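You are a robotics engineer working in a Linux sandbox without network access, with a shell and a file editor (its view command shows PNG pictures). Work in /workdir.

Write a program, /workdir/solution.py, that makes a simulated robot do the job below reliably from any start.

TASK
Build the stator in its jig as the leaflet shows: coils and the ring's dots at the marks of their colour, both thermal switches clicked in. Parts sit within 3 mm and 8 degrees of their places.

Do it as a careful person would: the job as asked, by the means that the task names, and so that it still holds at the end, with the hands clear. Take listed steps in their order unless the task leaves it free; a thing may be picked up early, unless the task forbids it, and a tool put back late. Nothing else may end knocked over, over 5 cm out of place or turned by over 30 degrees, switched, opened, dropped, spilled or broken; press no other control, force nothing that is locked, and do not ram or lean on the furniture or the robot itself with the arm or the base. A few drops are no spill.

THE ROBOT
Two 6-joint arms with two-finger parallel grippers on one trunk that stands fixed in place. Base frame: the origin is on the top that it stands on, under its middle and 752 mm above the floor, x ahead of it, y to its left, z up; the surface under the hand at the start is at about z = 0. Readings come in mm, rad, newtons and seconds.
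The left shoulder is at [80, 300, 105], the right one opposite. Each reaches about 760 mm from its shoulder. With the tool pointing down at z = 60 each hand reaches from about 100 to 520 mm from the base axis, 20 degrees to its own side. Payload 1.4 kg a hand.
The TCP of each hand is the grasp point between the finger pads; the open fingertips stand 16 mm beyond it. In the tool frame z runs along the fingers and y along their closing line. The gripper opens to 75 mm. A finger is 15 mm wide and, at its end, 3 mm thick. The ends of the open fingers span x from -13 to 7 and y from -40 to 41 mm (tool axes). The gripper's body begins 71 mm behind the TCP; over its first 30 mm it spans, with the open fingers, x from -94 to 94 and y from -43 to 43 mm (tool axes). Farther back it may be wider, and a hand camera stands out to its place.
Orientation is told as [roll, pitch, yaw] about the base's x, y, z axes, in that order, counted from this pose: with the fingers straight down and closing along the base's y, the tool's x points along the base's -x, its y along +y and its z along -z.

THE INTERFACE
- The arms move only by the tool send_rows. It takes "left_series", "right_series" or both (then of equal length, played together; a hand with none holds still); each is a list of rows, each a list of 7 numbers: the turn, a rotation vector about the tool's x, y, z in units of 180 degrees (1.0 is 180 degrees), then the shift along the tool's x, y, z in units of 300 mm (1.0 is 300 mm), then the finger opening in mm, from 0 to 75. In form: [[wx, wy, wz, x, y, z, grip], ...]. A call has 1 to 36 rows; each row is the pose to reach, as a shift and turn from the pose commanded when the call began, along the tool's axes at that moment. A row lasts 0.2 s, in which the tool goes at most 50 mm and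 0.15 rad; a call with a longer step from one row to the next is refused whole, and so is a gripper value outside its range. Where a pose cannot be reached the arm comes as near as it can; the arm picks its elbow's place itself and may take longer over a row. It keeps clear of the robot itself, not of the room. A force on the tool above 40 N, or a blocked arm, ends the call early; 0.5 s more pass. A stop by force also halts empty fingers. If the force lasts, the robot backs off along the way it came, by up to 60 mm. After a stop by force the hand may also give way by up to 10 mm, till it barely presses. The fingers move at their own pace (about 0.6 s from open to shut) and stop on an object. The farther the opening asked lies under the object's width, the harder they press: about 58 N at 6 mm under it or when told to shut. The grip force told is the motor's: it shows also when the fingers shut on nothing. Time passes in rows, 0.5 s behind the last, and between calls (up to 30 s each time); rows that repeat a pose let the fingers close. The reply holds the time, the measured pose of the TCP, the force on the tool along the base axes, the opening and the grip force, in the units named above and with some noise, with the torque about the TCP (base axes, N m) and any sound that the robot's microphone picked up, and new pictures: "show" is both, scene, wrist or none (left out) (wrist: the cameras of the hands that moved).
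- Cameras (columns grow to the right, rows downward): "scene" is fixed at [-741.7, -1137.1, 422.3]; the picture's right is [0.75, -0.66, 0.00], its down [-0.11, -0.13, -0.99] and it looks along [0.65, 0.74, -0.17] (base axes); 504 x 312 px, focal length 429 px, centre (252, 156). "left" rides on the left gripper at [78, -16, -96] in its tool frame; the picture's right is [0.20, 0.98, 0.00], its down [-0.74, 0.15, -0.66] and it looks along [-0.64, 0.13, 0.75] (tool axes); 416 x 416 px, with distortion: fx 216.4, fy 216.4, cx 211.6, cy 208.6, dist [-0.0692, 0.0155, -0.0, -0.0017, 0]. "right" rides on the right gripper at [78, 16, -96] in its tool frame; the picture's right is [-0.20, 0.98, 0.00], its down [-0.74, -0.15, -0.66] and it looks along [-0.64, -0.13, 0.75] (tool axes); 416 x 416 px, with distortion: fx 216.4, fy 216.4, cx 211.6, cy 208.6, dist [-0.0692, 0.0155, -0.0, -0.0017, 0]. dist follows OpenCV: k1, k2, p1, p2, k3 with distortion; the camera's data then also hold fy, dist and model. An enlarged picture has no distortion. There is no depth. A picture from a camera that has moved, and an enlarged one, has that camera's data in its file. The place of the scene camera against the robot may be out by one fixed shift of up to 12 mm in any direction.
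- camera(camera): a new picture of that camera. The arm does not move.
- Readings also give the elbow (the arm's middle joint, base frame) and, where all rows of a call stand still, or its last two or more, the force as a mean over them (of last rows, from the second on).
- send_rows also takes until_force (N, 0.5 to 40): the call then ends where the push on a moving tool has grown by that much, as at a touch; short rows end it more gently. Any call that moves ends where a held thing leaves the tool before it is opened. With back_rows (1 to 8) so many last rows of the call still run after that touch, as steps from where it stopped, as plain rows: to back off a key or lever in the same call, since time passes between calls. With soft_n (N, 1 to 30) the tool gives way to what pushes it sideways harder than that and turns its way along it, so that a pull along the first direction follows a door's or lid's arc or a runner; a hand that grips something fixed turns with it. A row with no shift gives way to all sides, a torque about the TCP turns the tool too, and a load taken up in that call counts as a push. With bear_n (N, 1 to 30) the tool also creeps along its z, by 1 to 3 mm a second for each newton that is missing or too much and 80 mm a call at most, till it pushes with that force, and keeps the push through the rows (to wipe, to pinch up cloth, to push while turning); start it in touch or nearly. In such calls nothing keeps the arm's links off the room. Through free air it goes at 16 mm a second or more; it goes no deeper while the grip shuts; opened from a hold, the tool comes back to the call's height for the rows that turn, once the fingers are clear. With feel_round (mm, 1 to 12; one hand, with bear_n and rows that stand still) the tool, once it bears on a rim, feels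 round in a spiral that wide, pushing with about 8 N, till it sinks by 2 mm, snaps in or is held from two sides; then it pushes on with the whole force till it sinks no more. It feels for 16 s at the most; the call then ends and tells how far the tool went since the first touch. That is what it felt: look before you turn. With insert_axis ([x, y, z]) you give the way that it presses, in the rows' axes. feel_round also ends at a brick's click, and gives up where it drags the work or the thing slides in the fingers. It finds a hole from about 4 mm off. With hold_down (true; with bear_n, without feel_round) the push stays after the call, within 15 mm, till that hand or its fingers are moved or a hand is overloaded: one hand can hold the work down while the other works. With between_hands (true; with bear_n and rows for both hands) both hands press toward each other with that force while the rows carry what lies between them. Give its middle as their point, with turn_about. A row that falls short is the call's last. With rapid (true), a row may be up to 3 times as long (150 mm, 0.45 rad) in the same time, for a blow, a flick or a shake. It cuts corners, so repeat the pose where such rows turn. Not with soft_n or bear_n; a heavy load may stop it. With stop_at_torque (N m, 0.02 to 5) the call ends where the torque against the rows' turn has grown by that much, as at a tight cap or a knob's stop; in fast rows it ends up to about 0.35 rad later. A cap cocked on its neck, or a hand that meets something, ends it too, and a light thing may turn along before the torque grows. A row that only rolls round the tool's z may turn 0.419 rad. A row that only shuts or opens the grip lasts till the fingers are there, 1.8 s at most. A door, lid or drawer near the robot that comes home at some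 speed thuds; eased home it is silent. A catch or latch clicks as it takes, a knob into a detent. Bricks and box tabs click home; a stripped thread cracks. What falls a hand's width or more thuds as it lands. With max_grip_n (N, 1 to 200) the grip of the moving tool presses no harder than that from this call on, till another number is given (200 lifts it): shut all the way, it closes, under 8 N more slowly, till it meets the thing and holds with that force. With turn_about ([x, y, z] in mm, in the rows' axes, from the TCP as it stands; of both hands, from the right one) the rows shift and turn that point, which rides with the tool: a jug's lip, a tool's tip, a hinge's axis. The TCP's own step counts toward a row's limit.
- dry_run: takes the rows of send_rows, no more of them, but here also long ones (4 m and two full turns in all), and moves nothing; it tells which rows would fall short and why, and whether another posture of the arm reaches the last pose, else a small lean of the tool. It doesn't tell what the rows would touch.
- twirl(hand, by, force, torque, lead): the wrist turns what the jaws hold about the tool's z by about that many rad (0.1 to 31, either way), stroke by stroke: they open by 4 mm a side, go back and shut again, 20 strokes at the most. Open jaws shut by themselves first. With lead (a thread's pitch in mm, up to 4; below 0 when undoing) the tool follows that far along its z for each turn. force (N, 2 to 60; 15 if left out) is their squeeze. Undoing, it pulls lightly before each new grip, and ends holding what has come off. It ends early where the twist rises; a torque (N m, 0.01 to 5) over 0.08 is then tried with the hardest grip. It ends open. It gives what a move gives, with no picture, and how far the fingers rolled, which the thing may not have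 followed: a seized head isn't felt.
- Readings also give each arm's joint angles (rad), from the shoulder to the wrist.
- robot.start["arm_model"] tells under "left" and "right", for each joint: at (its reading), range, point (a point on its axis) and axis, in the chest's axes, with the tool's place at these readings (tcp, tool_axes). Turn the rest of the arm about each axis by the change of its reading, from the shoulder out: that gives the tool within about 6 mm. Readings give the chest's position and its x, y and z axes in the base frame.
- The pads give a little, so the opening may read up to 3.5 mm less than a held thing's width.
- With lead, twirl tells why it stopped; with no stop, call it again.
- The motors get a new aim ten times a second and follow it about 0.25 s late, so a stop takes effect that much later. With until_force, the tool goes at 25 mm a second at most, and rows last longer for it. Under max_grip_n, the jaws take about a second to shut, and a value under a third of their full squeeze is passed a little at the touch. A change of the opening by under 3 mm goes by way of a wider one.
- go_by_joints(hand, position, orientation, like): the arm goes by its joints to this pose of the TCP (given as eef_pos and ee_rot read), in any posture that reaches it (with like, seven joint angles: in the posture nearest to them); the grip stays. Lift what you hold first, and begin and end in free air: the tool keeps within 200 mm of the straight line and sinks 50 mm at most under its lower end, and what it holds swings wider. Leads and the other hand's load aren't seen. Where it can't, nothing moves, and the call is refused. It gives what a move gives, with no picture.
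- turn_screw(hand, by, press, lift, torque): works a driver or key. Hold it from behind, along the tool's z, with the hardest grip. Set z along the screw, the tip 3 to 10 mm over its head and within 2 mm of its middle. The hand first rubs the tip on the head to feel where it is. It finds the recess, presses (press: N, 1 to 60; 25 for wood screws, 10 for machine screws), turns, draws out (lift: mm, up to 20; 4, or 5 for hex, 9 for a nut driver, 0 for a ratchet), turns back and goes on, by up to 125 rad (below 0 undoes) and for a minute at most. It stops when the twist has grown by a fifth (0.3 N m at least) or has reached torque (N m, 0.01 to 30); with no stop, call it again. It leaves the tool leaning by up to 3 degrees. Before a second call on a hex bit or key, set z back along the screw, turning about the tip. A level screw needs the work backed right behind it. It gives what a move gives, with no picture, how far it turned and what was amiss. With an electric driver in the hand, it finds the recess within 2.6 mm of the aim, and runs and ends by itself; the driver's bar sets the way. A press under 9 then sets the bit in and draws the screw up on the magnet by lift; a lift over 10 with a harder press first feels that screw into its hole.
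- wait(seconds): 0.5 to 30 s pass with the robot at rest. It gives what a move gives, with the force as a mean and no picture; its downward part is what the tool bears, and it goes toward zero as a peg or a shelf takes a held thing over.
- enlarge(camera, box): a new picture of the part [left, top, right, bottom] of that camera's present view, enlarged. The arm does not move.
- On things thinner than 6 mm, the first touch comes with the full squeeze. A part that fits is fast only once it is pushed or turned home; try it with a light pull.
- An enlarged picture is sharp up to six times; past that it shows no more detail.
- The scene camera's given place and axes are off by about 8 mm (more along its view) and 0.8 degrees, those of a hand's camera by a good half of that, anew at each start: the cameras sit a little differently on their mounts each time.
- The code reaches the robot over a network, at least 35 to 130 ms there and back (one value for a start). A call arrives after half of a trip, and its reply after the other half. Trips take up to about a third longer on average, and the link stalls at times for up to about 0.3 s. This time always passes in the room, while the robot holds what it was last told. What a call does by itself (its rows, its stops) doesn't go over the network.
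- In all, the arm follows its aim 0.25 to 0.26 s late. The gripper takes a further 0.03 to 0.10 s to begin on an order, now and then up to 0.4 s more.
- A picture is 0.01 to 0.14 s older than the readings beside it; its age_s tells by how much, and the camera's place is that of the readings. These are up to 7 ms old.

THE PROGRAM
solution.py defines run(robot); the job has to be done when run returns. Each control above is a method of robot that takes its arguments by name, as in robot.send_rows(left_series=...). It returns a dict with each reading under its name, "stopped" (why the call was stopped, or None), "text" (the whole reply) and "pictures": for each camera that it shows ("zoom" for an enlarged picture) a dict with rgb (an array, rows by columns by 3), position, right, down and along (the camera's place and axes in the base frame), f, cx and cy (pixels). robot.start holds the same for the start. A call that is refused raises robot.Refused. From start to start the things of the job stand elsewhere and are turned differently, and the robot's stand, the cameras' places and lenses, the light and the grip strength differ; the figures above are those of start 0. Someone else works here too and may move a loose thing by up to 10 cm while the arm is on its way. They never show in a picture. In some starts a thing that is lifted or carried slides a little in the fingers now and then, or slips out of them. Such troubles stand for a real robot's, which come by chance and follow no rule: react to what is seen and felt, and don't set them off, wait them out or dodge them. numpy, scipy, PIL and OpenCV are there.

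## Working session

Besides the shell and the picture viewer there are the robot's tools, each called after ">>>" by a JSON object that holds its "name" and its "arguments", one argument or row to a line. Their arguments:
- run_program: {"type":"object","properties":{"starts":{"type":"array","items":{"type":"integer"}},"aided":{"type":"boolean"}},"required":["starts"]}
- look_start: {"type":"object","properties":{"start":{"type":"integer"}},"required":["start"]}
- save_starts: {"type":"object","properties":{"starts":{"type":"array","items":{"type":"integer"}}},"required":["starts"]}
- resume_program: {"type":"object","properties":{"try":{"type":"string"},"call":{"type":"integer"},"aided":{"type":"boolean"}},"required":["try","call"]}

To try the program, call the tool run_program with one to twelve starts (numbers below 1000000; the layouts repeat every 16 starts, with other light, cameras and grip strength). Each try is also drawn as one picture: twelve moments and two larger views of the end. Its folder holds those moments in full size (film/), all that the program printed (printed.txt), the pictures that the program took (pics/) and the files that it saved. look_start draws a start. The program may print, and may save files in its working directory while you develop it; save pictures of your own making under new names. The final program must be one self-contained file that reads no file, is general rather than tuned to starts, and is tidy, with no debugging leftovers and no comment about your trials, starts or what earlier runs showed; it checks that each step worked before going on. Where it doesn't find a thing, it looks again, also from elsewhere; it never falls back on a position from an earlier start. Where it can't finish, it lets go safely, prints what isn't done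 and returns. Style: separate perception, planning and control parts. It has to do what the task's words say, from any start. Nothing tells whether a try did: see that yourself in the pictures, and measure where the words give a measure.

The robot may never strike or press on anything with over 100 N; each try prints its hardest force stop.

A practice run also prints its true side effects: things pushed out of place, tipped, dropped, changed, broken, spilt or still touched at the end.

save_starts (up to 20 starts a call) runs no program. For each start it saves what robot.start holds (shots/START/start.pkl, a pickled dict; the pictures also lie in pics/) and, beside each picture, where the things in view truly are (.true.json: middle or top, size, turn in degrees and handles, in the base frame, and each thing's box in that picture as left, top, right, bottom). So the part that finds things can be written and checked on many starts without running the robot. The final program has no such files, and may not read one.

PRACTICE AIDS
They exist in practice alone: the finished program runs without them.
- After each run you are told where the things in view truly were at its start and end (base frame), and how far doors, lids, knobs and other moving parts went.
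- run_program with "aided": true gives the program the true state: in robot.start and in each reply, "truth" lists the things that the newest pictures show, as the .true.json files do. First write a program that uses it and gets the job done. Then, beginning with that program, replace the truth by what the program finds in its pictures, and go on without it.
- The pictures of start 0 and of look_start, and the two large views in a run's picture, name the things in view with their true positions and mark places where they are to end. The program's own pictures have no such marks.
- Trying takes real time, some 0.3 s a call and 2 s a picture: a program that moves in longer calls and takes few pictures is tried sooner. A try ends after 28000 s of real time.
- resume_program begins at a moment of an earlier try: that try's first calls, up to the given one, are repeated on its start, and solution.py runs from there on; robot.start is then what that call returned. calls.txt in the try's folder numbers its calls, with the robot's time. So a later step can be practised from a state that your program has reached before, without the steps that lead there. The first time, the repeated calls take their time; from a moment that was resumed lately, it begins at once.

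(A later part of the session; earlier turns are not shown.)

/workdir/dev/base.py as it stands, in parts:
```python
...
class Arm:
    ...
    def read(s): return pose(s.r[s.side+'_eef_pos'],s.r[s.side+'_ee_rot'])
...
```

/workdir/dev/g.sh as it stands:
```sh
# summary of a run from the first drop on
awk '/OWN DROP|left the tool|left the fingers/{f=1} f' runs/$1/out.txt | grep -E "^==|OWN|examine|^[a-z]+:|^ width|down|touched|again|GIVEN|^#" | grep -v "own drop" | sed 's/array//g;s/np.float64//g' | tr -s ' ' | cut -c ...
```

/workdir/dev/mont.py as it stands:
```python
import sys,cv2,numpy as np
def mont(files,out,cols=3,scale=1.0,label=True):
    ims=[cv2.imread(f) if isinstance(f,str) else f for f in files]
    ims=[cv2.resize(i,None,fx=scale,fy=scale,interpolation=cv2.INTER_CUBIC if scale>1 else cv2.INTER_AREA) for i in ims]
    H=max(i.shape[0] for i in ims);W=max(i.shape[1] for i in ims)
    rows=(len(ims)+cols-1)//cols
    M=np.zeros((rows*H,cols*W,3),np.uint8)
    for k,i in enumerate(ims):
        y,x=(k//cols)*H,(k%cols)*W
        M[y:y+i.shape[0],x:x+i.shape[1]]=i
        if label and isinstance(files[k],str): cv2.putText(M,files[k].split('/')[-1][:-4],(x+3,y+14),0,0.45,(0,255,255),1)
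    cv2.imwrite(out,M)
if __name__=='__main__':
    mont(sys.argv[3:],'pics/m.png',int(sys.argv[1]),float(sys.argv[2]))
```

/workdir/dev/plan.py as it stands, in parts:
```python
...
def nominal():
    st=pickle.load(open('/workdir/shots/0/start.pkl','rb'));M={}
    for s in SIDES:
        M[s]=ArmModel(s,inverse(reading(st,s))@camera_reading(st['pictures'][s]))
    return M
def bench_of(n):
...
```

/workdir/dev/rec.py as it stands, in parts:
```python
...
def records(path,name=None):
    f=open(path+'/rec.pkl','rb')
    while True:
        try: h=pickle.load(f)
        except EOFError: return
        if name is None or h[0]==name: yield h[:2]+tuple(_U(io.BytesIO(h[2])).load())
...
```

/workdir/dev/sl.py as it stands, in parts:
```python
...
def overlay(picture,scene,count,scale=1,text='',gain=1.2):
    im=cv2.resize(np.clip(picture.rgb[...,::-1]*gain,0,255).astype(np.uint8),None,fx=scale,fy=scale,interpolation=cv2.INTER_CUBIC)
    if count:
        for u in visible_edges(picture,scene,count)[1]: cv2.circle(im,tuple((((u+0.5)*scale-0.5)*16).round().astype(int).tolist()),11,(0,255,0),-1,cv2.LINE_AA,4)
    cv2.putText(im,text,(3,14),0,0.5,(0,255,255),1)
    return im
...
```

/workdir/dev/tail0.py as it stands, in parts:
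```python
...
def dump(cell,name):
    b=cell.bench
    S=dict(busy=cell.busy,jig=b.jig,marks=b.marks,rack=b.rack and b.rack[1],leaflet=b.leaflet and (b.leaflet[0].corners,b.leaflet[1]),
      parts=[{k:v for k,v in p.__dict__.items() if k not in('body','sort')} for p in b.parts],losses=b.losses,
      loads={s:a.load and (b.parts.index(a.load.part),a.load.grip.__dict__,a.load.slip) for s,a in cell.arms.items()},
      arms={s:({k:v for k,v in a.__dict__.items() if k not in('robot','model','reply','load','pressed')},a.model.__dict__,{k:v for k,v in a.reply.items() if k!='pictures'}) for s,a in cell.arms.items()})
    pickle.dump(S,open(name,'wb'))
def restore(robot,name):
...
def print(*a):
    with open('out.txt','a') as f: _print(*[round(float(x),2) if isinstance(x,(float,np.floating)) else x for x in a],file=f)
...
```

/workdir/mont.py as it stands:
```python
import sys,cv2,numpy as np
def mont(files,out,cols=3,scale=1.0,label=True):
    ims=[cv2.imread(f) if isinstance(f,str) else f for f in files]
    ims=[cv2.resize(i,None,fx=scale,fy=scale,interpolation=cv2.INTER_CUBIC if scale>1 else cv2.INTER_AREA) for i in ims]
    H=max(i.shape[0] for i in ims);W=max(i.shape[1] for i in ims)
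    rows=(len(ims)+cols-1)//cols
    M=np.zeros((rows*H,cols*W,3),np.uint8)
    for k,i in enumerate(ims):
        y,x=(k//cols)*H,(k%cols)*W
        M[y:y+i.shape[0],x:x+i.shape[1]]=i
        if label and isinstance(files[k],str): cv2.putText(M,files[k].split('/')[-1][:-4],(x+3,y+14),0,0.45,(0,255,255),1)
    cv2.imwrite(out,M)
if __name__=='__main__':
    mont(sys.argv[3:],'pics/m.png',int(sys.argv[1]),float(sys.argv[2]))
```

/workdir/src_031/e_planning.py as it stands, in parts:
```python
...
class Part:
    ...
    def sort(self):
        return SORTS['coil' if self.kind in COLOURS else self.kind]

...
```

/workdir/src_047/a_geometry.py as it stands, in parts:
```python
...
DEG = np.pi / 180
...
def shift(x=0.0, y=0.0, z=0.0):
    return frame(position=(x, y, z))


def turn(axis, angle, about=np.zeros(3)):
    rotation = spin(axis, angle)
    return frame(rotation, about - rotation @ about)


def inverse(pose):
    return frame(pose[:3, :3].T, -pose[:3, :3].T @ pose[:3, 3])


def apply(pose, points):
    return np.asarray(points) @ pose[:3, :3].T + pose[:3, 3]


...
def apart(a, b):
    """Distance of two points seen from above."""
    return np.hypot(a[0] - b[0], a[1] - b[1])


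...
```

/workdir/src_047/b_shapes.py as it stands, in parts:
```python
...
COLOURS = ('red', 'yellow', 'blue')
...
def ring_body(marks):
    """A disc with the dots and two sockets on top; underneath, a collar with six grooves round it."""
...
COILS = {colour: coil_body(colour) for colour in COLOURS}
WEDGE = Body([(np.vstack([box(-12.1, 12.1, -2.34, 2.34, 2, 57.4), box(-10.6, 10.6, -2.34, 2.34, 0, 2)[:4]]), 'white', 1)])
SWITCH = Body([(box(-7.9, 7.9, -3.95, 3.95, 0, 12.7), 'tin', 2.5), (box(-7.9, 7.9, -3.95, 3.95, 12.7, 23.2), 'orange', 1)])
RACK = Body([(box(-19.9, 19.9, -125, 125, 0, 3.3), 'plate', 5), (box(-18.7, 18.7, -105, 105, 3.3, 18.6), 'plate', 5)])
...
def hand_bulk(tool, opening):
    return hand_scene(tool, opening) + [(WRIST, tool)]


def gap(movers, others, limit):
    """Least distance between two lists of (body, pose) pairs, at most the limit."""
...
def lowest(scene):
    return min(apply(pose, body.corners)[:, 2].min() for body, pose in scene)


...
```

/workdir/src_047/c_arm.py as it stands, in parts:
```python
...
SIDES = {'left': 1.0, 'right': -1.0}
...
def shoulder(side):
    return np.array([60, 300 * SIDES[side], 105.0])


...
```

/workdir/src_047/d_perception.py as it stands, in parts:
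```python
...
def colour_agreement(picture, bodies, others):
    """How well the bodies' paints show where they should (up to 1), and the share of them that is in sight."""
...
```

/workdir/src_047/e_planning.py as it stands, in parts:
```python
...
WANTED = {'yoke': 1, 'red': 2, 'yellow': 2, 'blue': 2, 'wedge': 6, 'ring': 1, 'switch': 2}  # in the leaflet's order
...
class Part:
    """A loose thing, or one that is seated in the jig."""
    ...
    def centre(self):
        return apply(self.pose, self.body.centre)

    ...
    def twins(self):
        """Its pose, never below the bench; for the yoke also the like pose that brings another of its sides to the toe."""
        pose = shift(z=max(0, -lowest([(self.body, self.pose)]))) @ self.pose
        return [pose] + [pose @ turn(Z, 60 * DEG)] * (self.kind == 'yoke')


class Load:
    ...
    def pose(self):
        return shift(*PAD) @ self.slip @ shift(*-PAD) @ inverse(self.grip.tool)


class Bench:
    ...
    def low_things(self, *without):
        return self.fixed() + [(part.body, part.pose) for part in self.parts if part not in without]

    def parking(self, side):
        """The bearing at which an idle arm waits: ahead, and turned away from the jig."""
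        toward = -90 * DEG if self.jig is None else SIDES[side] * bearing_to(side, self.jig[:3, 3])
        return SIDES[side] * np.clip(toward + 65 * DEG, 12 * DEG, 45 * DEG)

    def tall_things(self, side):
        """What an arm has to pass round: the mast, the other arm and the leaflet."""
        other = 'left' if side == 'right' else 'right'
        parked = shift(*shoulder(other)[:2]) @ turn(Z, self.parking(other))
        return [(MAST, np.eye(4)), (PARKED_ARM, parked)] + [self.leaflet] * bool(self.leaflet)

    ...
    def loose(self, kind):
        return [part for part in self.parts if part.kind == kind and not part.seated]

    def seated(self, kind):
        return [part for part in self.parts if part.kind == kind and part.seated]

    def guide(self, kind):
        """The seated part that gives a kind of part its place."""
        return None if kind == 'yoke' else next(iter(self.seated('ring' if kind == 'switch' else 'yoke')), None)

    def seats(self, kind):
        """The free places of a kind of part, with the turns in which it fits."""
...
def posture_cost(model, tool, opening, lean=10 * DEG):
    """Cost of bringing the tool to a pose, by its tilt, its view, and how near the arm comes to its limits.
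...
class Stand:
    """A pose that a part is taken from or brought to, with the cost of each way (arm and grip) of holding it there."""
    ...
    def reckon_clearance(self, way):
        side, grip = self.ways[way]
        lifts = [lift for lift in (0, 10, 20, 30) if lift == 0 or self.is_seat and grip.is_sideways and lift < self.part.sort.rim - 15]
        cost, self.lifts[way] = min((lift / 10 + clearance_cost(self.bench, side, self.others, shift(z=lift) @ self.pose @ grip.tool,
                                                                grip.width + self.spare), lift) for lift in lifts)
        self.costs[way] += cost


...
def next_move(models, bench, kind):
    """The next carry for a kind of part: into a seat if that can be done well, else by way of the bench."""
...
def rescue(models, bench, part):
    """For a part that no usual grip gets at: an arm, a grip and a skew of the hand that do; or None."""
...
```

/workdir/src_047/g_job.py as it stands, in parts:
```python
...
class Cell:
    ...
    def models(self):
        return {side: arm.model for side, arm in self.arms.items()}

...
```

View /workdir/runs/047_start200/film.png

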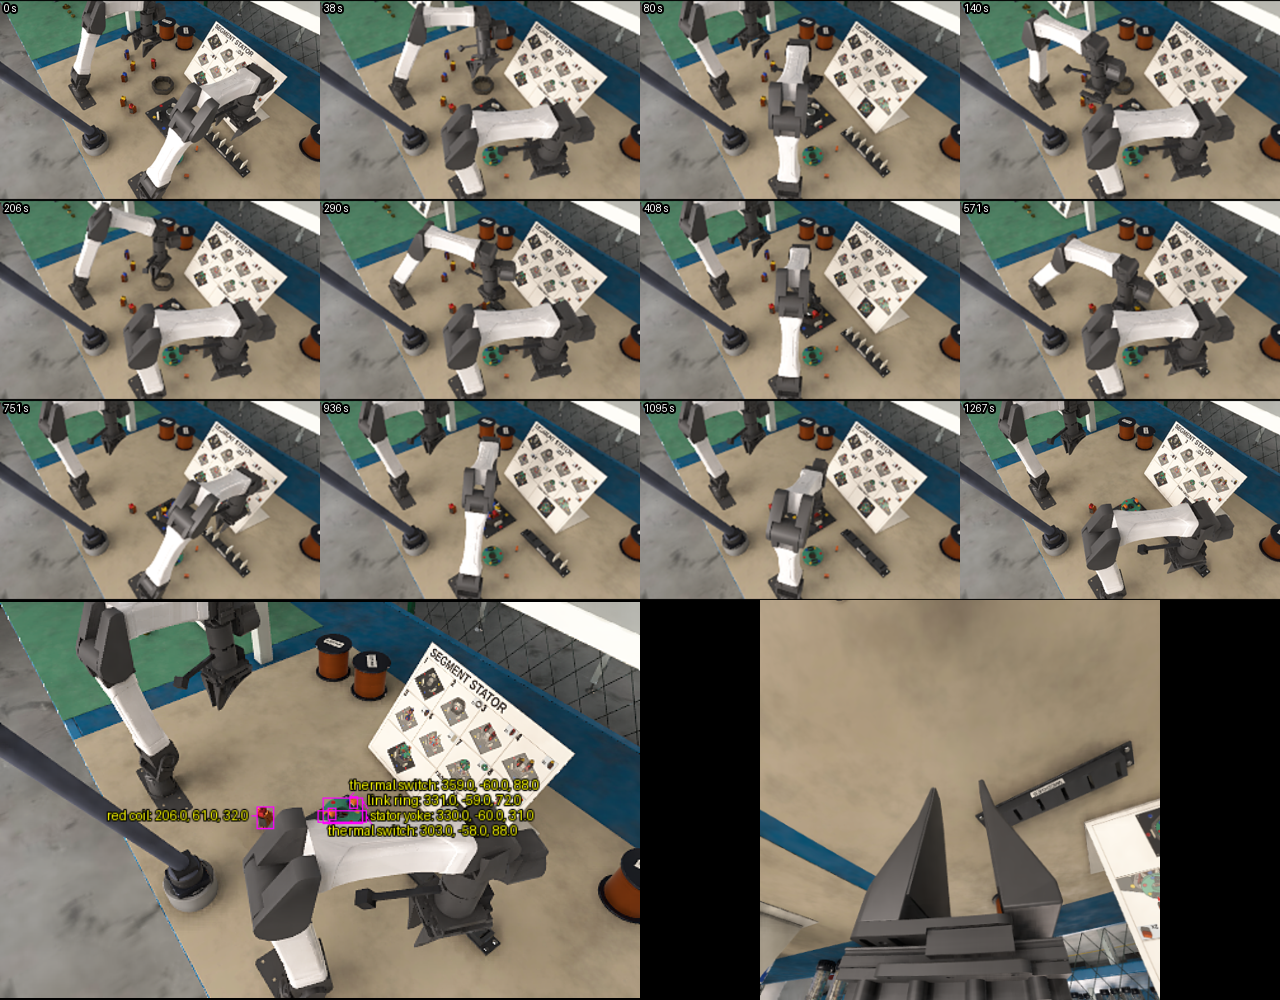

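```bash
cd /workdir && for r in 201 211; do sh dev/g.sh 047_start$r | tail -22; echo; done; grep -nE "^jig|^rack|^red|^yel|^blue|^yoke|^ring|^switch|^#|examine|^wedge|visit" runs/047_start206/out.txt | sed 's/array//g;s/np.float64//g' | tr -s ' ' | cut -c1-150 | head -90
```

```text
red: stopped in row 10 (right hand): the held thing left the tool; the commanded pose is now the measured one
 examine red [193.12 -6.75 30. ] 0.82 (([190.02, -11.31, 31.97]), ([0., 0., 1.]), (99.61722151917327)) 175
== red right 2.5 True 0 [190.02 -11.31 31.97] [-0. -0. -1.] 18 175
# 202 done red 38 348
== yellow left 2.14 True 0 [474.75 333.6 31.8 ] [-0.34 0. -0.94] 12 202
# 237 done yellow 40 398
== yellow left 3.0 True 0 [191.41 172.86 31.36] [ 0.17 0. -0.98] 18 237
yellow: it has left the fingers
 examine yellow [225.61 168.1 30. ] 0.69 (([238.21, 161.61, 13.98]), ([ 1., -0., 0.]), (-179.37217414793824)) 254
yellow: there is no way to carry it
 examine yellow [228.15 165.86 30. ] 0.65 (([238.25, 161.45, 12.9 ]), ([ 1., -0., 0.]), (-170.25112372981994)) 261
yellow: there is no way to carry it
 examine yellow [225.68 166.07 30. ] 0.69 (([237.53, 162.08, 14.72]), ([ 1., 0., -0.]), (-8.118099073736834)) 268
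yellow: there is no way to carry it

blue: stopped in row 23 (left hand): the held thing left the tool; the commanded pose is now the measured one
 examine blue [183.57 218.51 30. ] 0.73 (([179.47, 218.74, 12.79]), ([ 1., -0., 0.]), (34.83459960545737)) 285
blue: there is no way to carry it
 examine blue [180.24 219.98 30. ] 0.74 (([179.6 , 219.03, 13.67]), ([ 1., -0., 0.]), (23.202203611770653)) 291
blue: there is no way to carry it
 examine blue [180.09 220.17 30. ] 0.75 (([179.36, 218.72, 12.93]), ([ 1., -0., 0.]), (54.05701183403105)) 297
blue: there is no way to carry it

1:jig [ 415.02 -155.32 8. ] 135.95 llllllllllrrrrrrrrrr [270.11 270.11 0. ]
2:ring [ 419.56 -340.54 14. ] [ 425.77 -343.57 -0.3 ] 98 0.84
3:switch [ 272.12 -111.79 12. ] [ 255.28 -136.64 0.23] 156 0.24
4:switch [ 300.6 -195.75 12. ] [ 302.21 -197.86 -0.02] 32 0.23
5:switch [ 398.27 -486.38 12. ] [ 391.26 -480.6 0.06] 29 0.77
6:red [ 302.36 -182.81 30. ] [ 307.8 -186.96 0.1 ] 162 0.74
7:yellow [ 281.85 -113.64 30. ] [ 269.35 -130.13 -0.07] 118 0.85
8:switch [ 483.77 -431.23 12. ] [ 477.9 -431.23 0.03] 33 0.89
9:rack [ 631.47 -278.71 15. ] [ 624.86 -258.62 0.14] 46 0.53
10:rack [ 624.86 -258.62 15. ] [ 682.33 -305.96 0.23] 47 0.08
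11:yoke [337.65 -8.29 15. ] [335.21 -11.71 -0.13] 22 0.73
12:rack [ 632.65 -278.29 15. ] [ 692.7 -314.86 -0.04] 45 0.1
13:red [313.87 180.86 30. ] [307.15 152.42 0.27] 156 0.79
14:yellow [178.88 159.46 30. ] [177.97 123.96 -0.11] -2 0.84
15:blue [ 43. -128.76 30. ] [ 51.24 -137.39 -0.06] 22 0.61
16:blue [ 143.46 -102.7 30. ] [ 142.32 -115. 0.21] -45 0.64
17:rack [ 62.26 -303.91 15. ] [ 45.57 -439.28 0. ] -2 0.11
18:rack [ 44.9 303.03 15. ] [ 53. 377.6 -0.01] -7 0.2
19:rack [ 638.69 -283.33 15. ] [ 662.52 -292.76 -0.09] 46 0.15
20:rack [ 655.18 -294.91 15. ] [ 650.47 -284.92 0.65] 46 0.69
21:rack [ 650.47 -284.92 15. ] [ 655.21 -287.1 -0.14] 45 0.44
22:# 131 survey {'wedge'} 27 198
26:yoke: it is not where it was
27: examine yoke [344.8 30.45 24. ] 0.73 (([356.39, 40.77, 14.95]), ([-0., -0., 1.]), (14.734467619638691)) 141
33:yoke: it has left the fingers
35: visit stopped in row 2 (right hand): the held thing left the tool; the commanded pose is now the measured one
37: examine yoke [354.21 40.72 15. ] 0.84 (([355.5 , 35.29, 13.74]), ([-0., 0., 1.]), (15.314442589153748)) 159
63:# 185 done yoke 45 303
97:# 215 done red 48 352
122:# 239 done red 50 394
149:# 265 done yellow 53 443
180:# 292 done yellow 55 495
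207:# 317 done blue 58 542
243:# 348 done blue 60 604
244: examine wedge [ 639.49 -298.32 12. ] 0.27 (([ 656.67, -284.84, 9.57]), ([-1., -0., 0.]), (119.21799190526673)) 354
245: examine wedge [ 423.04 -184.9 36.7 ] 0.0 (([ 406.53, -180.75, 28.7 ]), ([0., 0., 1.]), (119.99999999999999)) 358
246: examine wedge [ 638.57 -229.68 12. ] 0.0 (([ 642.85, -279.86, 10.49]), ([-1., -0., -0.]), (-152.12007087522656)) 364
247: examine wedge [ 607.08 -247.71 12. ] 0.0 (([ 631.16, -279.97, 13.64]), ([-1., -0., -0.]), (31.554624487145166)) 370
248: examine wedge [ 661.99 -287.49 12. ] 0.14 (([ 644.17, -296.26, 19.17]), ([ 0.59, -0.69, -0.43]), (44.19988683386069)) 378
249: examine wedge [ 323.38 -158.01 14. ] 0.0 (([ 410.55, -171.51, 12.1 ]), ([-1., 0., 0.]), (180.0)) 387
250: examine wedge [ 334.89 -239.64 12. ] 0.0 (([ 247.56, -339.49, 30.96]), ([-0., 0., 1.]), (150.65318074652325)) 391
251: examine wedge [198.67 -97.52 12. ] 0.0 (([ 152.58, -118.08, 14.99]), ([-1., -0., 0.]), (82.37777135890057)) 395
252: examine wedge [ 184.77 -223.22 12. ] 0.0 (([ 154.46, -181.17, 5.52]), ([-1., -0., -0.]), (59.11092527395226)) 399
253: examine wedge [423.93 230.43 12. ] 0.0 (([376.01, 176.87, 29.29]), ([ 0., -0., 1.]), (45.25958860203806)) 407
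254: examine wedge [-125.2 -180.64 12. ] 0.0 (([-166.05, -229.12, 6.56]), ([-0., -1., 0.]), (-169.07684669039708)) 416
255: examine wedge [-165.89 -124.9 12. ] 0.0 (([-216.1 , -141.89, 0.93]), ([ 0., -1., 0.]), (47.74373395116829)) 420
256: examine wedge [ 240.98 -536.54 12. ] 0.0 (([ 199.69, -566.71, 9.63]), ([ 0., -1., -0.]), (-36.51382148380467)) 426
257: examine wedge [ 148.47 -448.65 12. ] 0.0 (([ 132.72, -485.84, 11.21]), ([ 0., -1., 0.]), (-34.18114296806705)) 432
258: examine wedge [ 318.27 -618.97 12. ] 0.0 (([ 289.49, -654.88, -9.1 ]), ([ 0., -1., -0.]), (166.9206762663554)) 436
259: examine wedge [ 256.59 -553.64 12. ] 0.0 (([ 211.2 , -583.61, 6.49]), ([-0., -1., -0.]), (-36.612176371293074)) 442
260: examine wedge [ 664.82 -246.23 12. ] 0.13 (([ 648.78, -293.59, 14.6 ]), ([-0.85, 0.52, 0.1 ]), (-133.66402232342008)) 448
261: examine wedge [-50. -21.05 12. ] 0.0 (([ -7.38, -36.22, 26.31]), ([ 0., -0., 1.]), (88.78410234710303)) 458
262: examine wedge [ 184.78 -488.92 12. ] 0.0 (([ 162.58, -526.01, 1. ]), ([-0., -1., 0.]), (-35.00633688947317)) 464
263: examine wedge [-107.24 -202.56 12. ] 0.0 (([-148.36, -253.99, 10.19]), ([-0., -1., -0.]), (21.669972920926554)) 472
264: examine wedge [ 662.9 -223.94 12. ] 0.0 (([ 651.22, -289.99, 7.59]), ([-1., 0., 0.]), (-28.41423222005009)) 484
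265: visit no free way
266:wedge: it is nowhere to be seen
267: examine wedge [ 658.47 -284.58 12. ] 0.0 (([ 657.54, -279.88, 7.18]), ([-1., 0., 0.]), (-12.14787108055911)) 498
268: examine wedge [ 671.4 -310.01 12. ] 0.0 (([ 652.81, -286.1 , 10.49]), ([-1., -0., 0.]), (-75.59684125298482)) 502
269: examine wedge [ 240.35 -515.73 12. ] 0.0 (([ 202.39, -550.65, 4.53]), ([ 0., -1., 0.]), (145.0931079629737)) 506
270: examine wedge [ 423.04 -184.9 36.7 ] 0.0 (([ 401.63, -187.59, 27.5 ]), ([ 0., -0., 1.]), (-179.70209037638602)) 510
271: examine wedge [ 461.85 -149.95 51. ] 0.0 (([ 437.85, -167.72, 12.1 ]), ([-1., 0., 0.]), (84.0)) 520
272: examine wedge [ 324.92 -156.19 14. ] 0.0 (([ 410.9 , -168.91, 12.1 ]), ([-1., 0., 0.]), (180.0)) 525
273: examine wedge [ 339.71 -218.05 12. ] 0.0 (([ 252.72, -328.61, 28.26]), ([0., 0., 1.]), (161.26955396135514)) 529
274: examine wedge [ 326.46 -289.14 12. ] 0.0 (([ 373.7 , -294.49, 36.06]), ([-0., -0., 1.]), (50.85476124131273)) 534
275: examine wedge [ 639.51 -298.48 12. ] 0.27 (([ 657.31, -285.07, 9.35]), ([-1., -0., -0.]), (-177.70900428846568)) 540
276: examine wedge [ 637.95 -229.96 12. ] 0.0 (([ 637.33, -284.3 , 13.81]), ([-1., -0., -0.]), (-166.33736055860467)) 546
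277: examine wedge [ 611.55 -250.17 12. ] 0.19 (([ 655.29, -276.2 , 30.56]), ([-0. , 0.05, 1. ]), (131.95729880561575)) 552
278: examine wedge [ 149.1 -451.19 12. ] 0.0 (([ 139.97, -491.09, -1.95]), ([-0., -1., 0.]), (164.74814058566173)) 560
279: examine wedge [ 305.15 -609.33 12. ] 0.0 (([ 279.2 , -645.88, -8.05]), ([-0., -1., -0.]), (167.64282838264253)) 564
280: examine wedge [ 256.43 -553.64 12. ] 0.0 (([ 212.12, -584.3 , 2.42]), ([ 0., -1., 0.]), (-25.100807001989278)) 570
281: examine wedge [ 665.08 -244.96 12. ] 0.0 (([ 652.35, -288.08, 6.04]), ([-1., 0., 0.]), (18.57392502945555)) 576
282: examine wedge [ 680.32 -277.76 12. ] 0.0 (([ 652.77, -285.06, 9.2 ]), ([-1., -0., 0.]), (-45.5440722111228)) 580
283: examine wedge [-52.2 -18.17 12. ] 0.0 (([-91.05, 13.87, 30.13]), ([0., 0., 1.]), (15.521012273604143)) 590
284: examine wedge [430.17 236.4 12. ] 0.0 (([455.44, 261.46, 37.15]), ([0. , 0.01, 1. ]), (46.56574555077115)) 599
285: examine wedge [-124.99 -106.54 12. ] 0.0 (([-183.63, -144.49, 4.63]), ([-0., -1., -0.]), (-133.83234219519656)) 608
286: examine wedge [-127.61 -182.8 12. ] 0.0 (([-168.2 , -232.65, 5.77]), ([-0., -1., -0.]), (-167.70407498947554)) 612
287: examine wedge [ 188.86 -492.64 12. ] 0.0 (([ 164.09, -527.44, 7.79]), ([ 0., -1., 0.]), (-35.94741946362858)) 618
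288: examine wedge [-103.4 -206.72 12. ] 0.0 (([-147.36, -260.56, 1.25]), ([-0., -1., -0.]), (-138.21233368479056)) 626
289: examine wedge [375.78 181.56 12. ] 0.0 (([383.89, 179.61, 18.66]), ([-0., -1., 0.]), (-1.5233233672519295)) 634
290: examine wedge [ 663.08 -223.26 12. ] 0.0 (([ 642.79, -301.54, 14.8 ]), ([-1., -0., 0.]), (59.60526013504884)) 642
291: examine wedge [ 34.66 -205.62 12. ] 0.0 (([ 46.22, -228.72, 6.25]), ([-0., -1., -0.]), (-20.96220181094589)) 652
292:wedge: it is nowhere to be seen
293: examine wedge [ 638.6 -300.28 12. ] 0.11 (([ 641.02, -299.36, 21.42]), ([ 0.81, -0.42, 0.42]), (46.47202609235226)) 658
294: examine wedge [ 423.04 -184.9 36.7 ] 0.0 (([ 392.96, -181.58, 30.5 ]), ([-0., 0., 1.]), (43.7179182442431)) 662
295: examine wedge [ 638.64 -230.21 12. ] 0.0 (([ 639.48, -283.53, 12.53]), ([-1., 0., 0.]), (149.66025660127593)) 668
296: examine wedge [ 613.92 -251.59 12. ] 0.29 (([ 627.75, -242.88, 30.97]), ([-0. , 0.01, 1. ]), (135.95493155698978)) 674
297: examine wedge [ 660.17 -285.91 12. ] 0.0 (([ 647.61, -295.4 , 15.8 ]), ([-1., -0., 0.]), (-113.65963563842121)) 682
298: examine wedge [ 460.26 -139.82 51. ] 0.0 (([ 440.33, -142.58, 12.1 ]), ([-1., 0., 0.]), (-108.0)) 692
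299: examine wedge [ 329.23 -145.8 14. ] 0.0 (([ 412.7, -178.3, 12.1]), ([-1., 0., 0.]), (0.0)) 697
```

```bash
cd /workdir && cat dev/sl.py dev/rec.py dev/show.py dev/t18.py dev/plan.py; for r in 200 201 202 203 204 205 206 207 208 209 210 211; do echo $r; sed -n '2,/survey/p' runs/047_start$r/out.txt | grep -vE "TEXT|visit" | awk '{printf "%s:%s ", $1, $NF}'; echo; done
```

```text
import glob,pickle,sys,time,json,os
for _f in sorted(glob.glob('/workdir/src/[a-h]_*.py')): exec(compile(open(_f).read(),_f,'exec'))
sys.path.insert(0,'/workdir/dev')
from mont import mont
np.set_printoptions(precision=2,suppress=True,linewidth=200)
def overlay(picture,scene,count,scale=1,text='',gain=1.2):
    im=cv2.resize(np.clip(picture.rgb[...,::-1]*gain,0,255).astype(np.uint8),None,fx=scale,fy=scale,interpolation=cv2.INTER_CUBIC)
    if count:
        for u in visible_edges(picture,scene,count)[1]: cv2.circle(im,tuple((((u+0.5)*scale-0.5)*16).round().astype(int).tolist()),11,(0,255,0),-1,cv2.LINE_AA,4)
    cv2.putText(im,text,(3,14),0,0.5,(0,255,255),1)
    return im
def reading(r,s): return frame(Rotation.from_euler('xyz',r[s+'_ee_rot']).as_matrix()@DOWN,r[s+'_eef_pos'])
exec(open('/workdir/dev/rec.py').read())
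def ov(picture,scene,count,text,crop=1):
    im=np.clip(picture.rgb[...,::-1]*1.25,0,255).astype(np.uint8).copy()
    P,u,n,s,f=visible_edges(picture,scene,count);sc=picture.scale(P.mean(0));off,g=seek_edges(picture,u,n,s,f,max(1.5,0.6*sc));ok=(g>2.5)&(abs(off)<3*np.hypot(.3,.07*sc))
    c=u.mean(0);h=max(60,int(abs(u-c).max()*1.15));k=400/(2*h)
    im=cv2.warpAffine(im,np.array([[k,0,200-k*c[0]],[0,k,200-k*c[1]]]),(400,400),flags=cv2.INTER_CUBIC)
    for p,o in zip((u-c)*k+200,ok): cv2.circle(im,tuple((p*16).round().astype(int).tolist()),14,(0,255,0) if o else (255,0,255),-1,cv2.LINE_AA,4)
    cv2.putText(im,text,(3,14),0,0.5,(0,255,255),1);return im
exec(open('/workdir/dev/tail0.py').read().replace('def overlay','def overlay_').replace('_print=print\ndef print','def _unused'))
import pickle,io
def _names():
    d={'YOKE':YOKE,'WEDGE':WEDGE,'SWITCH':SWITCH,'RACK':RACK,'PALM':PALM,'WRIST':WRIST,'MAST':MAST,'PARKED_ARM':PARKED_ARM,'FINGERS[1]':FINGERS[1],'FINGERS[-1]':FINGERS[-1]}
    d.update({'COILS[%r]'%c:COILS[c] for c in COLOURS})
    for p in itertools.permutations(COLOURS): d['jig_body(%r)'%(p*2,)]=jig_body(p*2);d['ring_body(%r)'%(p*2,)]=ring_body(p*2)
    return {id(b):n for n,b in d.items()}
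_N={}
class _P(pickle.Pickler):
    def persistent_id(s,o):
        if isinstance(o,Body):
            if not _N: _N.update(_names())
            return ('B',_N.get(id(o)) or 'Body([(np.array(%r),"white",0)])'%o.corners.tolist())
        if isinstance(o,Picture):
            d=dict(o.__dict__);raw=d['data']['rgb'];d['bal']=d.pop('rgb').mean((0,1))/raw.mean((0,1))
            d['data']=dict(d['data'],rgb=cv2.imencode('.png',raw)[1]);return ('P',d)
        if isinstance(o,Part): return ('T',{k:v for k,v in o.__dict__.items() if k!='sort'})
class _U(pickle.Unpickler):
    def persistent_load(s,p):
        if p[0]=='B': return eval(p[1])
        if p[0]=='T': o=Part.__new__(Part);o.__dict__.update(p[1]);o.sort=sort_of(o.kind);return o
        d=p[1];d['data']['rgb']=cv2.imdecode(d['data']['rgb'],1);o=Picture(d['data'],d['pose'],d['bal']);o.__dict__.update(d);return o
def records(path,name=None):
    f=open(path+'/rec.pkl','rb')
    while True:
        try: h=pickle.load(f)
        except EOFError: return
        if name is None or h[0]==name: yield h[:2]+tuple(_U(io.BytesIO(h[2])).load())
_DEPTH=0
def record(name,counter):
    f=globals()[name]
    def g(*a,**k):
        global _DEPTH
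        _DEPTH+=1
        try: r=f(*a,**k)
        finally: _DEPTH-=1
        if _DEPTH: return r
        b=io.BytesIO();_P(b).dump((a,k,r))
        with open('rec.pkl','ab') as o: pickle.dump((name,counter(),b.getvalue()),o)
        return r
    globals()[name]=g
exec(open('/workdir/dev/sl.py').read())
run=sys.argv[1];calls=eval(sys.argv[2]);cols=int(sys.argv[3]) if len(sys.argv)>3 else 3;ims=[]
for name,n,a,k,r in records('/workdir/runs/'+run):
    if n in calls and name in('fit_edges','search_edges'):
        picture,origin,movers,others=a[0][0] if name=='fit_edges' else a[0]
        try: ims.append(ov(picture,[(b,origin@r[0]@p) for b,p in movers]+others,len(movers),'%d %.2f'%(n,r[-1])))
        except Exception as e: ims.append(np.clip(picture.rgb[:400,:400,::-1],0,255).astype(np.uint8))
mont(ims[:12],'/workdir/pics/m.png',cols,float(sys.argv[4]) if len(sys.argv)>4 else 1)
exec(open('/workdir/dev/sl.py').read())
ims=[]
for run,calls in eval(sys.argv[1]).items():
  for name,n,a,k,r in records('/workdir/runs/'+run,'locate_anyhow'):
    if n in calls:
      for q in a[0]:
        im=np.clip(q.rgb[...,::-1]*1.4,0,255).astype(np.uint8)
        c=q.project(apply(r[0],a[1].centre));h=55*q.scale(apply(r[0],a[1].centre));k=500/(2*h)
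        im=cv2.warpAffine(im,np.array([[k,0,250-k*c[0]],[0,k,250-k*c[1]]]),(500,500),flags=cv2.INTER_CUBIC)
        cv2.putText(im,'%d %s'%(n,a[4].round()),(3,14),0,0.5,(0,255,255),1);ims.append(im)
mont(ims,'/workdir/pics/m.png',3,0.9)
exec(open('/workdir/dev/sl.py').read())
def truth(n):
    T={}
    for f in glob.glob(f'/workdir/shots/{n}/pics/*.true.json'):
        for t in json.load(open(f))['things']: T[(t['name'],tuple(t['centre']))]=t['yaw']
    return T
def nominal():
    st=pickle.load(open('/workdir/shots/0/start.pkl','rb'));M={}
    for s in SIDES:
        M[s]=ArmModel(s,inverse(reading(st,s))@camera_reading(st['pictures'][s]))
    return M
def bench_of(n):
    b=Bench();T=truth(n);W=sorted([(p,y) for (k,p),y in T.items() if 'wedge' in k]);mid=np.mean([W[0][0],W[-1][0]],0);a=W[0][1]*DEG
    R=shift(*mid[:2])@turn(Z,a);b.rack=RACK,R;b.marks=COLOURS*2
    b.jig=R@shift(-73,258,8)@turn(Z,np.pi/2)
    b.parts=[Part('wedge',WEDGE,R@s) for s in RACK_SLOTS]
    for (k,p),y in T.items():
        kind=k.split()[0] if 'coil' in k else k.split()[-1]
        if kind in WANTED and kind!='wedge':
            body={'yoke':YOKE,'switch':SWITCH,'ring':ring_body(b.marks),**COILS}[kind]
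            b.parts.append(Part(kind,body,shift(*p[:2])@turn(Z,y*DEG)@shift(*-body.centre[:2])))
    return b
def play(M,b,kinds=WANTED,say=print):
    for kind in kinds:
        out=[]
        while b.loose(kind) and b.seats(kind):
            t=time.time();m=next_move(M,b,kind)
            if not m: out.append('NONE%s'%b.loose(kind)[0].centre[:2].round());b.parts.remove(b.loose(kind)[0]);continue
            tl=lambda p:round(np.arccos(-(p@m.grip.tool)[2,2])/DEG)
            out.append('%s%s%.1f[%d,%d%s]%s'%(m.side[0],'' if m.is_final else '>',m.cost,tl(m.start),tl(m.goal),' L%d'%m.lift if m.lift else '','(%ds)'%(time.time()-t) if time.time()-t>4 else ''))
            m.part.pose,m.part.seated=m.goal,m.is_final
        if out: say(' ',kind,' '.join(out))
if __name__=='__main__' and len(sys.argv)>1:
    M=nominal()
    for n in eval(sys.argv[1]):
        L=[];play(M,bench_of(n),say=lambda *a:L.append(' '.join(a[1:])));print(n,' | '.join(L),flush=True)
200
rack:0.73 ring:0.78 switch:0.66 switch:0.85 rack:0.89 red:0.8 red:0.73 yellow:0.64 blue:0.09 yellow:0.81 blue:0.7 yoke:0.78 blue:0.76 yellow:0.22 yellow:0.45 yellow:0.34 yellow:0.73 yellow:0.03 #:217 
201
rack:0.74 ring:0.67 switch:0.76 switch:0.79 rack:0.92 red:0.87 yellow:0.72 yellow:0.05 blue:0.78 red:0.75 yellow:0.74 blue:0.72 yoke:0.68 #:149 
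202
rack:0.12 ring:0.74 switch:0.86 switch:0.84 rack:0.13 rack:0.91 yellow:0.11 blue:0.0 yoke:0.92 red:0.84 red:0.92 yellow:0.8 blue:0.7 blue:0.77 yellow:0.82 #:146 
203
rack:0.12 ring:0.71 switch:0.88 rack:0.15 switch:0.76 rack:0.91 yoke:0.91 red:0.65 yellow:0.58 blue:0.0 red:0.0 red:0.89 yellow:0.81 blue:0.74 blue:0.88 #:157 
204
rack:0.64 ring:0.8 switch:0.98 switch:0.81 rack:0.94 yellow:0.85 yellow:0.62 red:0.0 blue:0.73 red:0.25 blue:0.08 red:0.8 yoke:0.75 blue:0.77 red:0.83 #:159 
205
rack:0.16 ring:0.59 switch:0.73 switch:0.0 rack:0.87 switch:0.01 rack:0.89 switch:0.84 red:0.18 red:0.19 yellow:0.72 red:0.76 red:0.84 yellow:0.83 blue:0.76 blue:0.88 yoke:0.7 #:160 
206
ring:0.84 switch:0.24 switch:0.23 switch:0.77 red:0.74 yellow:0.85 switch:0.89 rack:0.53 rack:0.08 yoke:0.73 rack:0.1 red:0.79 yellow:0.84 blue:0.61 blue:0.64 rack:0.11 rack:0.2 rack:0.15 rack:0.69 rack:0.44 #:198 
207
rack:0.6 ring:0.77 switch:0.8 switch:0.81 rack:0.94 yoke:0.83 red:0.66 yellow:0.89 blue:0.0 red:0.88 yellow:0.89 blue:0.72 blue:0.74 #:150 
208
rack:0.62 ring:0.72 switch:0.86 switch:0.86 rack:0.93 red:0.86 blue:0.77 blue:0.0 yoke:0.97 red:0.81 yellow:0.92 blue:0.85 yellow:0.86 #:143 
209
rack:0.79 ring:0.74 switch:0.8 rack:0.94 switch:0.21 switch:0.36 switch:0.31 switch:0.24 yellow:0.74 switch:0.81 red:0.7 yellow:0.71 red:0.0 yoke:0.77 red:0.75 blue:0.67 blue:0.72 #:176 
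210
rack:0.67 switch:0.97 switch:0.71 rack:0.9 ring:0.8 yellow:0.82 yellow:0.77 red:0.0 yoke:0.92 red:0.8 red:0.8 blue:0.73 blue:0.76 #:142 
211
rack:0.73 ring:0.66 switch:0.88 switch:0.8 rack:0.93 red:0.51 red:0.74 red:0.0 yellow:0.59 yellow:0.0 blue:0.0 red:0.85 yellow:0.8 blue:0.76 blue:0.75 yoke:0.64 #:165 
```

```bash
cd /workdir && ls runs/047_start201/state* runs/047_start211/state*; cat > dev/t30.py <<'EOF'
exec(open('/workdir/dev/sl.py').read())
ims=[]
for run,calls in {'047_start201':[254],'047_start211':[285]}.items():
  for name,n,a,k,r in records('/workdir/runs/'+run,'locate_anyhow'):
    if n in calls:
      print(n,r)
      for q in a[0]:
        ims.append(overlay(q,[(a[1],r[0])],1,1.2,str(n),1.3))
mont(ims,'/workdir/pics/m.png',2,1)
EOF
python3 dev/t30.py
```

```text
runs/047_start201/state102.pkl
runs/047_start201/state133.pkl
runs/047_start201/state157.pkl
runs/047_start201/state169.pkl
runs/047_start201/state202.pkl
runs/047_start201/state237.pkl
runs/047_start201/state247.pkl
runs/047_start201/state254.pkl
runs/047_start201/state261.pkl
runs/047_start201/state268.pkl
runs/047_start201/state99.pkl
runs/047_start211/state105.pkl
runs/047_start211/state129.pkl
runs/047_start211/state159.pkl
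runs/047_start211/state183.pkl
runs/047_start211/state210.pkl
runs/047_start211/state240.pkl
runs/047_start211/state268.pkl
runs/047_start211/state279.pkl
runs/047_start211/state285.pkl
runs/047_start211/state291.pkl
runs/047_start211/state297.pkl
254 (array([[ -0.  ,  -0.21,   0.98, 207.41],
       [ -0.  ,  -0.98,  -0.21, 168.18],
       [  1.  ,  -0.  ,   0.  ,   9.74],
       [  0.  ,   0.  ,   0.  ,   1.  ]]), np.float64(0.6927123496850542))
285 (array([[  0.  ,   0.13,  -0.99, 210.7 ],
       [  0.  ,   0.99,   0.13, 214.64],
       [  1.  ,  -0.  ,   0.  ,   8.56],
       [  0.  ,   0.  ,   0.  ,   1.  ]]), np.float64(0.7341484716157205))
```

View /workdir/pics/m.png

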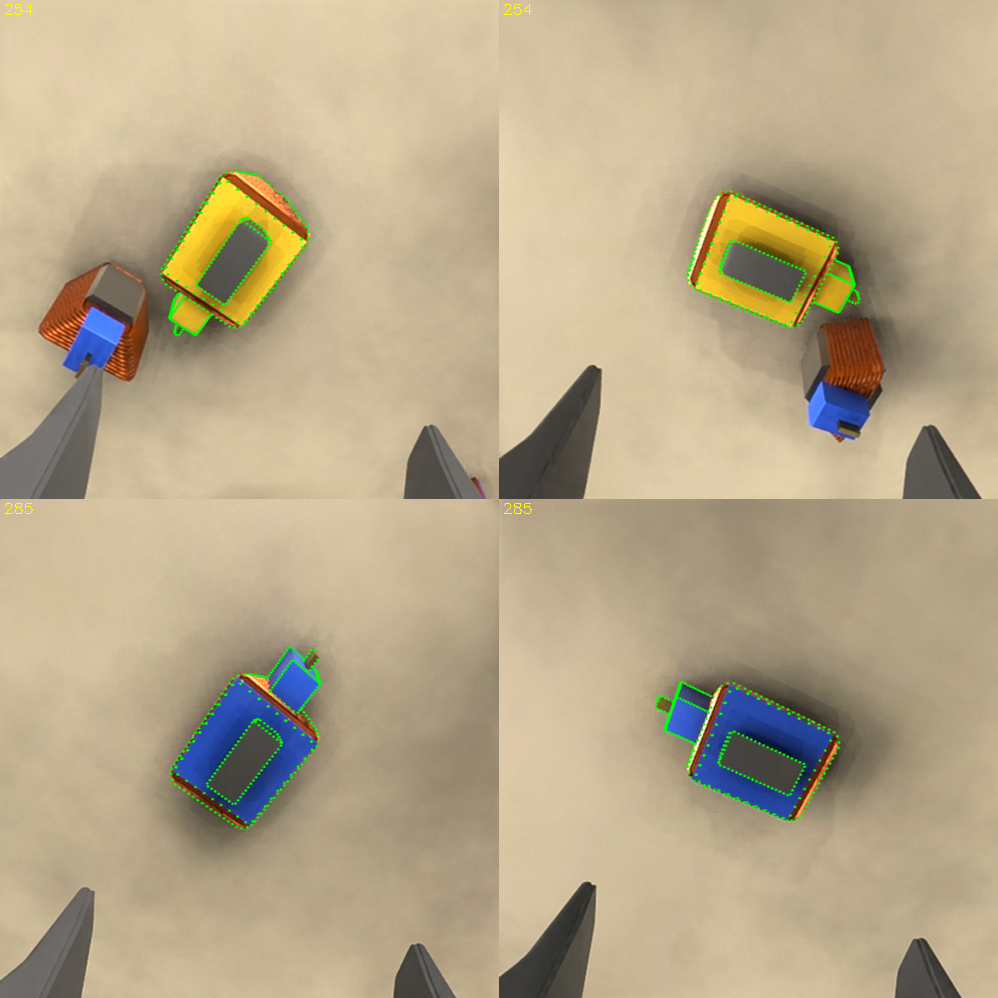

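```bash
cd /workdir && cat > dev/t31.py <<'EOF'
exec(open('/workdir/dev/sl.py').read())
for run,n,kind in (('047_start201',254,'yellow'),('047_start211',285,'blue')):
    cell=restore(None,'/workdir/runs/%s/state%d.pkl'%(run,n));b=cell.bench
    r=[r for name,m,a,k,r in records('/workdir/runs/'+run,'locate_anyhow') if m==n][0]
    part=Part(kind,COILS[kind],r[0]);b.parts.append(part);pose=part.twins[0]
    print(run,part.centre,'parking',b.parking('left')/DEG)
    for side in SIDES:
      for g in part.sort.grips:
        t=pose@g.tool;c=posture_cost(cell.models[side],t,g.width+10)
        if c<np.inf:
            h=hand_bulk(t,g.width+10)
            print(side,g.width,t[2,:3],round(c,1),'low',round(gap(h,b.low_things(part),6),1),'tall',round(gap(h,b.tall_things(side),12),1),round(lowest(h[2:]),1))
EOF
python3 dev/t31.py
```

```text
047_start201 [238.21 161.61  13.98] parking 12.0
left 12 [ 0.5   0.   -0.87] 2.4 low -6.1 tall 12 17.4
left 12 [ 0.57  0.   -0.82] 3.8 low -7.4 tall 12 9.7
left 12 [ 0.5   0.   -0.87] 2.5 low -5.9 tall 12 19.5
left 12 [ 0.42  0.   -0.91] 1.7 low -6.5 tall 12 29.1
left 12 [ 0.34  0.   -0.94] 1.2 low -7.2 tall 12 38.5
left 12 [ 0.17  0.   -0.98] 0.6 low -7.3 tall 12 56.5
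left 12 [-0.  0. -1.] 0.2 low -7.4 tall 12 72.8
left 12 [-0.26  0.   -0.97] 0.7 low -7.1 tall 12 70.3
right 12 [-0.26  0.   -0.97] 1.7 low -7.1 tall 12 70.3
047_start211 [179.47 218.74  12.79] parking 15.402255015614266
```

```bash
cd /workdir && cat > dev/mc.py <<'EOF'
__name__='x';exec(open('/workdir/dev/plan.py').read())
# feasibility of getting at a fallen part: python3 mc.py KIND COUNT SEED [full]
M=nominal();kind=sys.argv[1];N=int(sys.argv[2]);rng=np.random.default_rng(int(sys.argv[3]));full=len(sys.argv)>4
def world(n,kind):
    b=bench_of(n)
    for k in WANTED:
        if k==kind: break
        for p in b.loose(k): p.pose,p.seated=b.seats(k)[0],True
        if k!='yoke':
            while len(b.seated(k))<WANTED[k]:
                p=Part(k,{'switch':SWITCH,'wedge':WEDGE,'ring':ring_body(b.marks),**COILS}[k],b.seats(k)[0]);p.seated=True;b.parts.append(p)
    return b
res={};t0=time.time();bad=[]
while sum(len(v) for v in res.values())<N:
    n=int(rng.integers(16));k=rng.choice(COLOURS) if kind=='coil' else kind;b=world(n,k)
    if not b.loose(k) or k!='yoke' and not b.guide(k): continue
    part=b.loose(k)[rng.integers(len(b.loose(k)))]
    for p in b.loose(k):
        if p is not part and rng.random()<0.5 and b.seats(k): p.pose,p.seated=b.seats(k)[0],True
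    s=0 if rng.random()<0.6 else rng.random()
    at=part.centre*(1-s)+b.jig[:3,3]*s+rng.normal(size=3)*30
    i=int(rng.integers(len(part.sort.rests)))
    pose=shift(at[0],at[1])@turn(Z,rng.uniform(0,7))@part.sort.rests[i][0]
    if gap([(part.body,pose)],b.low_things(part),1)<0.3: pose=shift(z=8.4)@pose if abs(apply(inverse(b.jig),at)[:2]).max()<75 else None
    if pose is None or gap([(part.body,pose)],b.low_things(part)+b.tall_things('left')[:1],1)<0.3: continue
    if any((abs(at[:2]-shoulder(sd)[:2])<(23+15,89+15)).all() for sd in SIDES): continue
    part.pose=pose
    for p in b.loose(k):
        if p is not part: p.kind='other'
    st=Stand(M,b,part,part.twins[0],b.low_things(part))
    while np.isfinite(st.costs.min()) and (w:=st.costs.argmin()) not in st.lifts: st.reckon_clearance(w)
    out='usual' if np.isfinite(st.costs.min()) else 'rescue' if rescue(M,b,part) else 'NONE'
    if full and out=='usual' and next_move(M,b,k) is None: out='nochain'
    res.setdefault(i,[]).append(out)
    if out in('NONE','nochain'):
        bad.append((n,k,pose,[(p.kind,p.pose,p.seated) for p in b.parts if p is not part]))
        print(out,n,'rest',i,part.centre.round(),'axis',round(np.arctan2(pose[1,2],pose[0,2])/DEG),'from shoulders',[round(apart(part.centre,shoulder(s))) for s in SIDES],'gap',round(gap([(part.body,pose)],b.low_things(part),30)),flush=True)
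import collections
for i in sorted(res): print(kind,i,dict(collections.Counter(res[i])))
print(round(time.time()-t0),'s');pickle.dump(bad,open('/tmp/bad_%s.pkl'%kind,'wb'))
EOF
(python3 dev/mc.py coil 250 0 > /tmp/a.txt 2>&1 & (python3 dev/mc.py wedge 100 0; python3 dev/mc.py switch 100 0; python3 dev/mc.py ring 60 0; python3 dev/mc.py yoke 40 0) > /tmp/b.txt 2>&1; wait); cat /tmp/a.txt /tmp/b.txt
```

```text
NONE 13 rest 1 [ 61. 152.  13.] axis 113 from shoulders [148, 452] gap 30
NONE 4 rest 1 [116. -71.  13.] axis 146 from shoulders [376, 235] gap 30
NONE 4 rest 4 [-92.  -3.  13.] axis -29 from shoulders [339, 334] gap 30
NONE 13 rest 1 [229. 358.  13.] axis -174 from shoulders [179, 679] gap 30
NONE 3 rest 1 [304. 282.  13.] axis -175 from shoulders [244, 631] gap 3
NONE 12 rest 1 [348.  11.  22.] axis -59 from shoulders [408, 424] gap 0
NONE 10 rest 2 [141. 334.  13.] axis 113 from shoulders [88, 639] gap 30
NONE 14 rest 2 [362. -81.  13.] axis -144 from shoulders [486, 374] gap 2
NONE 9 rest 1 [136. 179.  13.] axis 86 from shoulders [143, 485] gap 30
NONE 0 rest 2 [117.  44.  13.] axis 122 from shoulders [263, 348] gap 30
NONE 13 rest 4 [ 60. 163.  13.] axis 67 from shoulders [137, 463] gap 30
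NONE 11 rest 2 [542. 285.  13.] axis -108 from shoulders [483, 758] gap 30
NONE 12 rest 1 [254.   1.  22.] axis -55 from shoulders [357, 358] gap 0
NONE 15 rest 2 [148. 393.  13.] axis 162 from shoulders [128, 698] gap 30
NONE 4 rest 1 [144. -33.  13.] axis 63 from shoulders [343, 280] gap 1
coil 0 {'usual': 55}
coil 1 {'NONE': 8, 'usual': 33, 'rescue': 5}
coil 2 {'usual': 43, 'rescue': 5, 'NONE': 5}
coil 3 {'rescue': 4, 'usual': 35}
coil 4 {'usual': 55, 'NONE': 2}
19 s
wedge 0 {'usual': 58}
wedge 1 {'usual': 16, 'rescue': 2}
wedge 2 {'usual': 19, 'rescue': 5}
22 s
NONE 4 rest 1 [325.   2.  12.] axis 70 from shoulders [399, 402] gap 0
switch 0 {'usual': 23}
switch 1 {'usual': 25, 'NONE': 1}
switch 2 {'usual': 28, 'rescue': 1}
switch 3 {'usual': 18, 'rescue': 4}
14 s
NONE 14 rest 1 [ 449. -366.   12.] axis -36 from shoulders [771, 395] gap 30
ring 0 {'usual': 25}
ring 1 {'rescue': 34, 'NONE': 1}
10 s
yoke 0 {'usual': 40}
5 s
```

```bash
cd /workdir && cat > dev/t32.py <<'EOF'
exec(open('/workdir/dev/sl.py').read())
ims=[]
for name,n,a,k,r in records('/workdir/runs/047_start206','locate'):
    if a[1][0][0] is RACK and a[3][0]>500:
        q=a[0];placed=[(b,r[0]@o) for b,o in a[1]]
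        print(n,q.eye.round(),a[3].round(),r[0][:3,3].round(),round(r[1],2),colour_agreement(q,placed,q.hand+a[5]))
        ims.append(overlay(q,placed+q.hand,7,1.1,'%d %.2f'%(n,r[1]),1.3))
mont(ims,'/workdir/pics/m.png',3,1)
EOF
python3 dev/t32.py
```

```text
83 [ 311. -289.  244.] [ 631. -279.   15.] [ 625. -259.    0.] 0.53 (np.float32(0.4760148), np.float64(0.6428571428571429))
85 [ 416. -255.  234.] [ 625. -259.   15.] [ 682. -306.    0.] 0.08 (np.float32(0.17178515), np.float64(0.9312977099236641))
89 [ 257. -149.  245.] [ 633. -278.   15.] [ 693. -315.   -0.] 0.1 (np.float32(0.13151668), np.float64(0.9454545454545454))
126 [ 374. -178.  230.] [ 639. -283.   15.] [ 663. -293.   -0.] 0.15 (np.float32(0.25258094), np.float64(0.9957805907172996))
129 [ 385. -380.  225.] [ 655. -295.   15.] [ 650. -285.    1.] 0.69 (np.float32(0.6087706), np.float64(0.6923076923076923))
131 [ 407. -269.  185.] [ 650. -285.   15.] [ 655. -287.   -0.] 0.44 (np.float32(0.41169932), np.float64(1.0))
```

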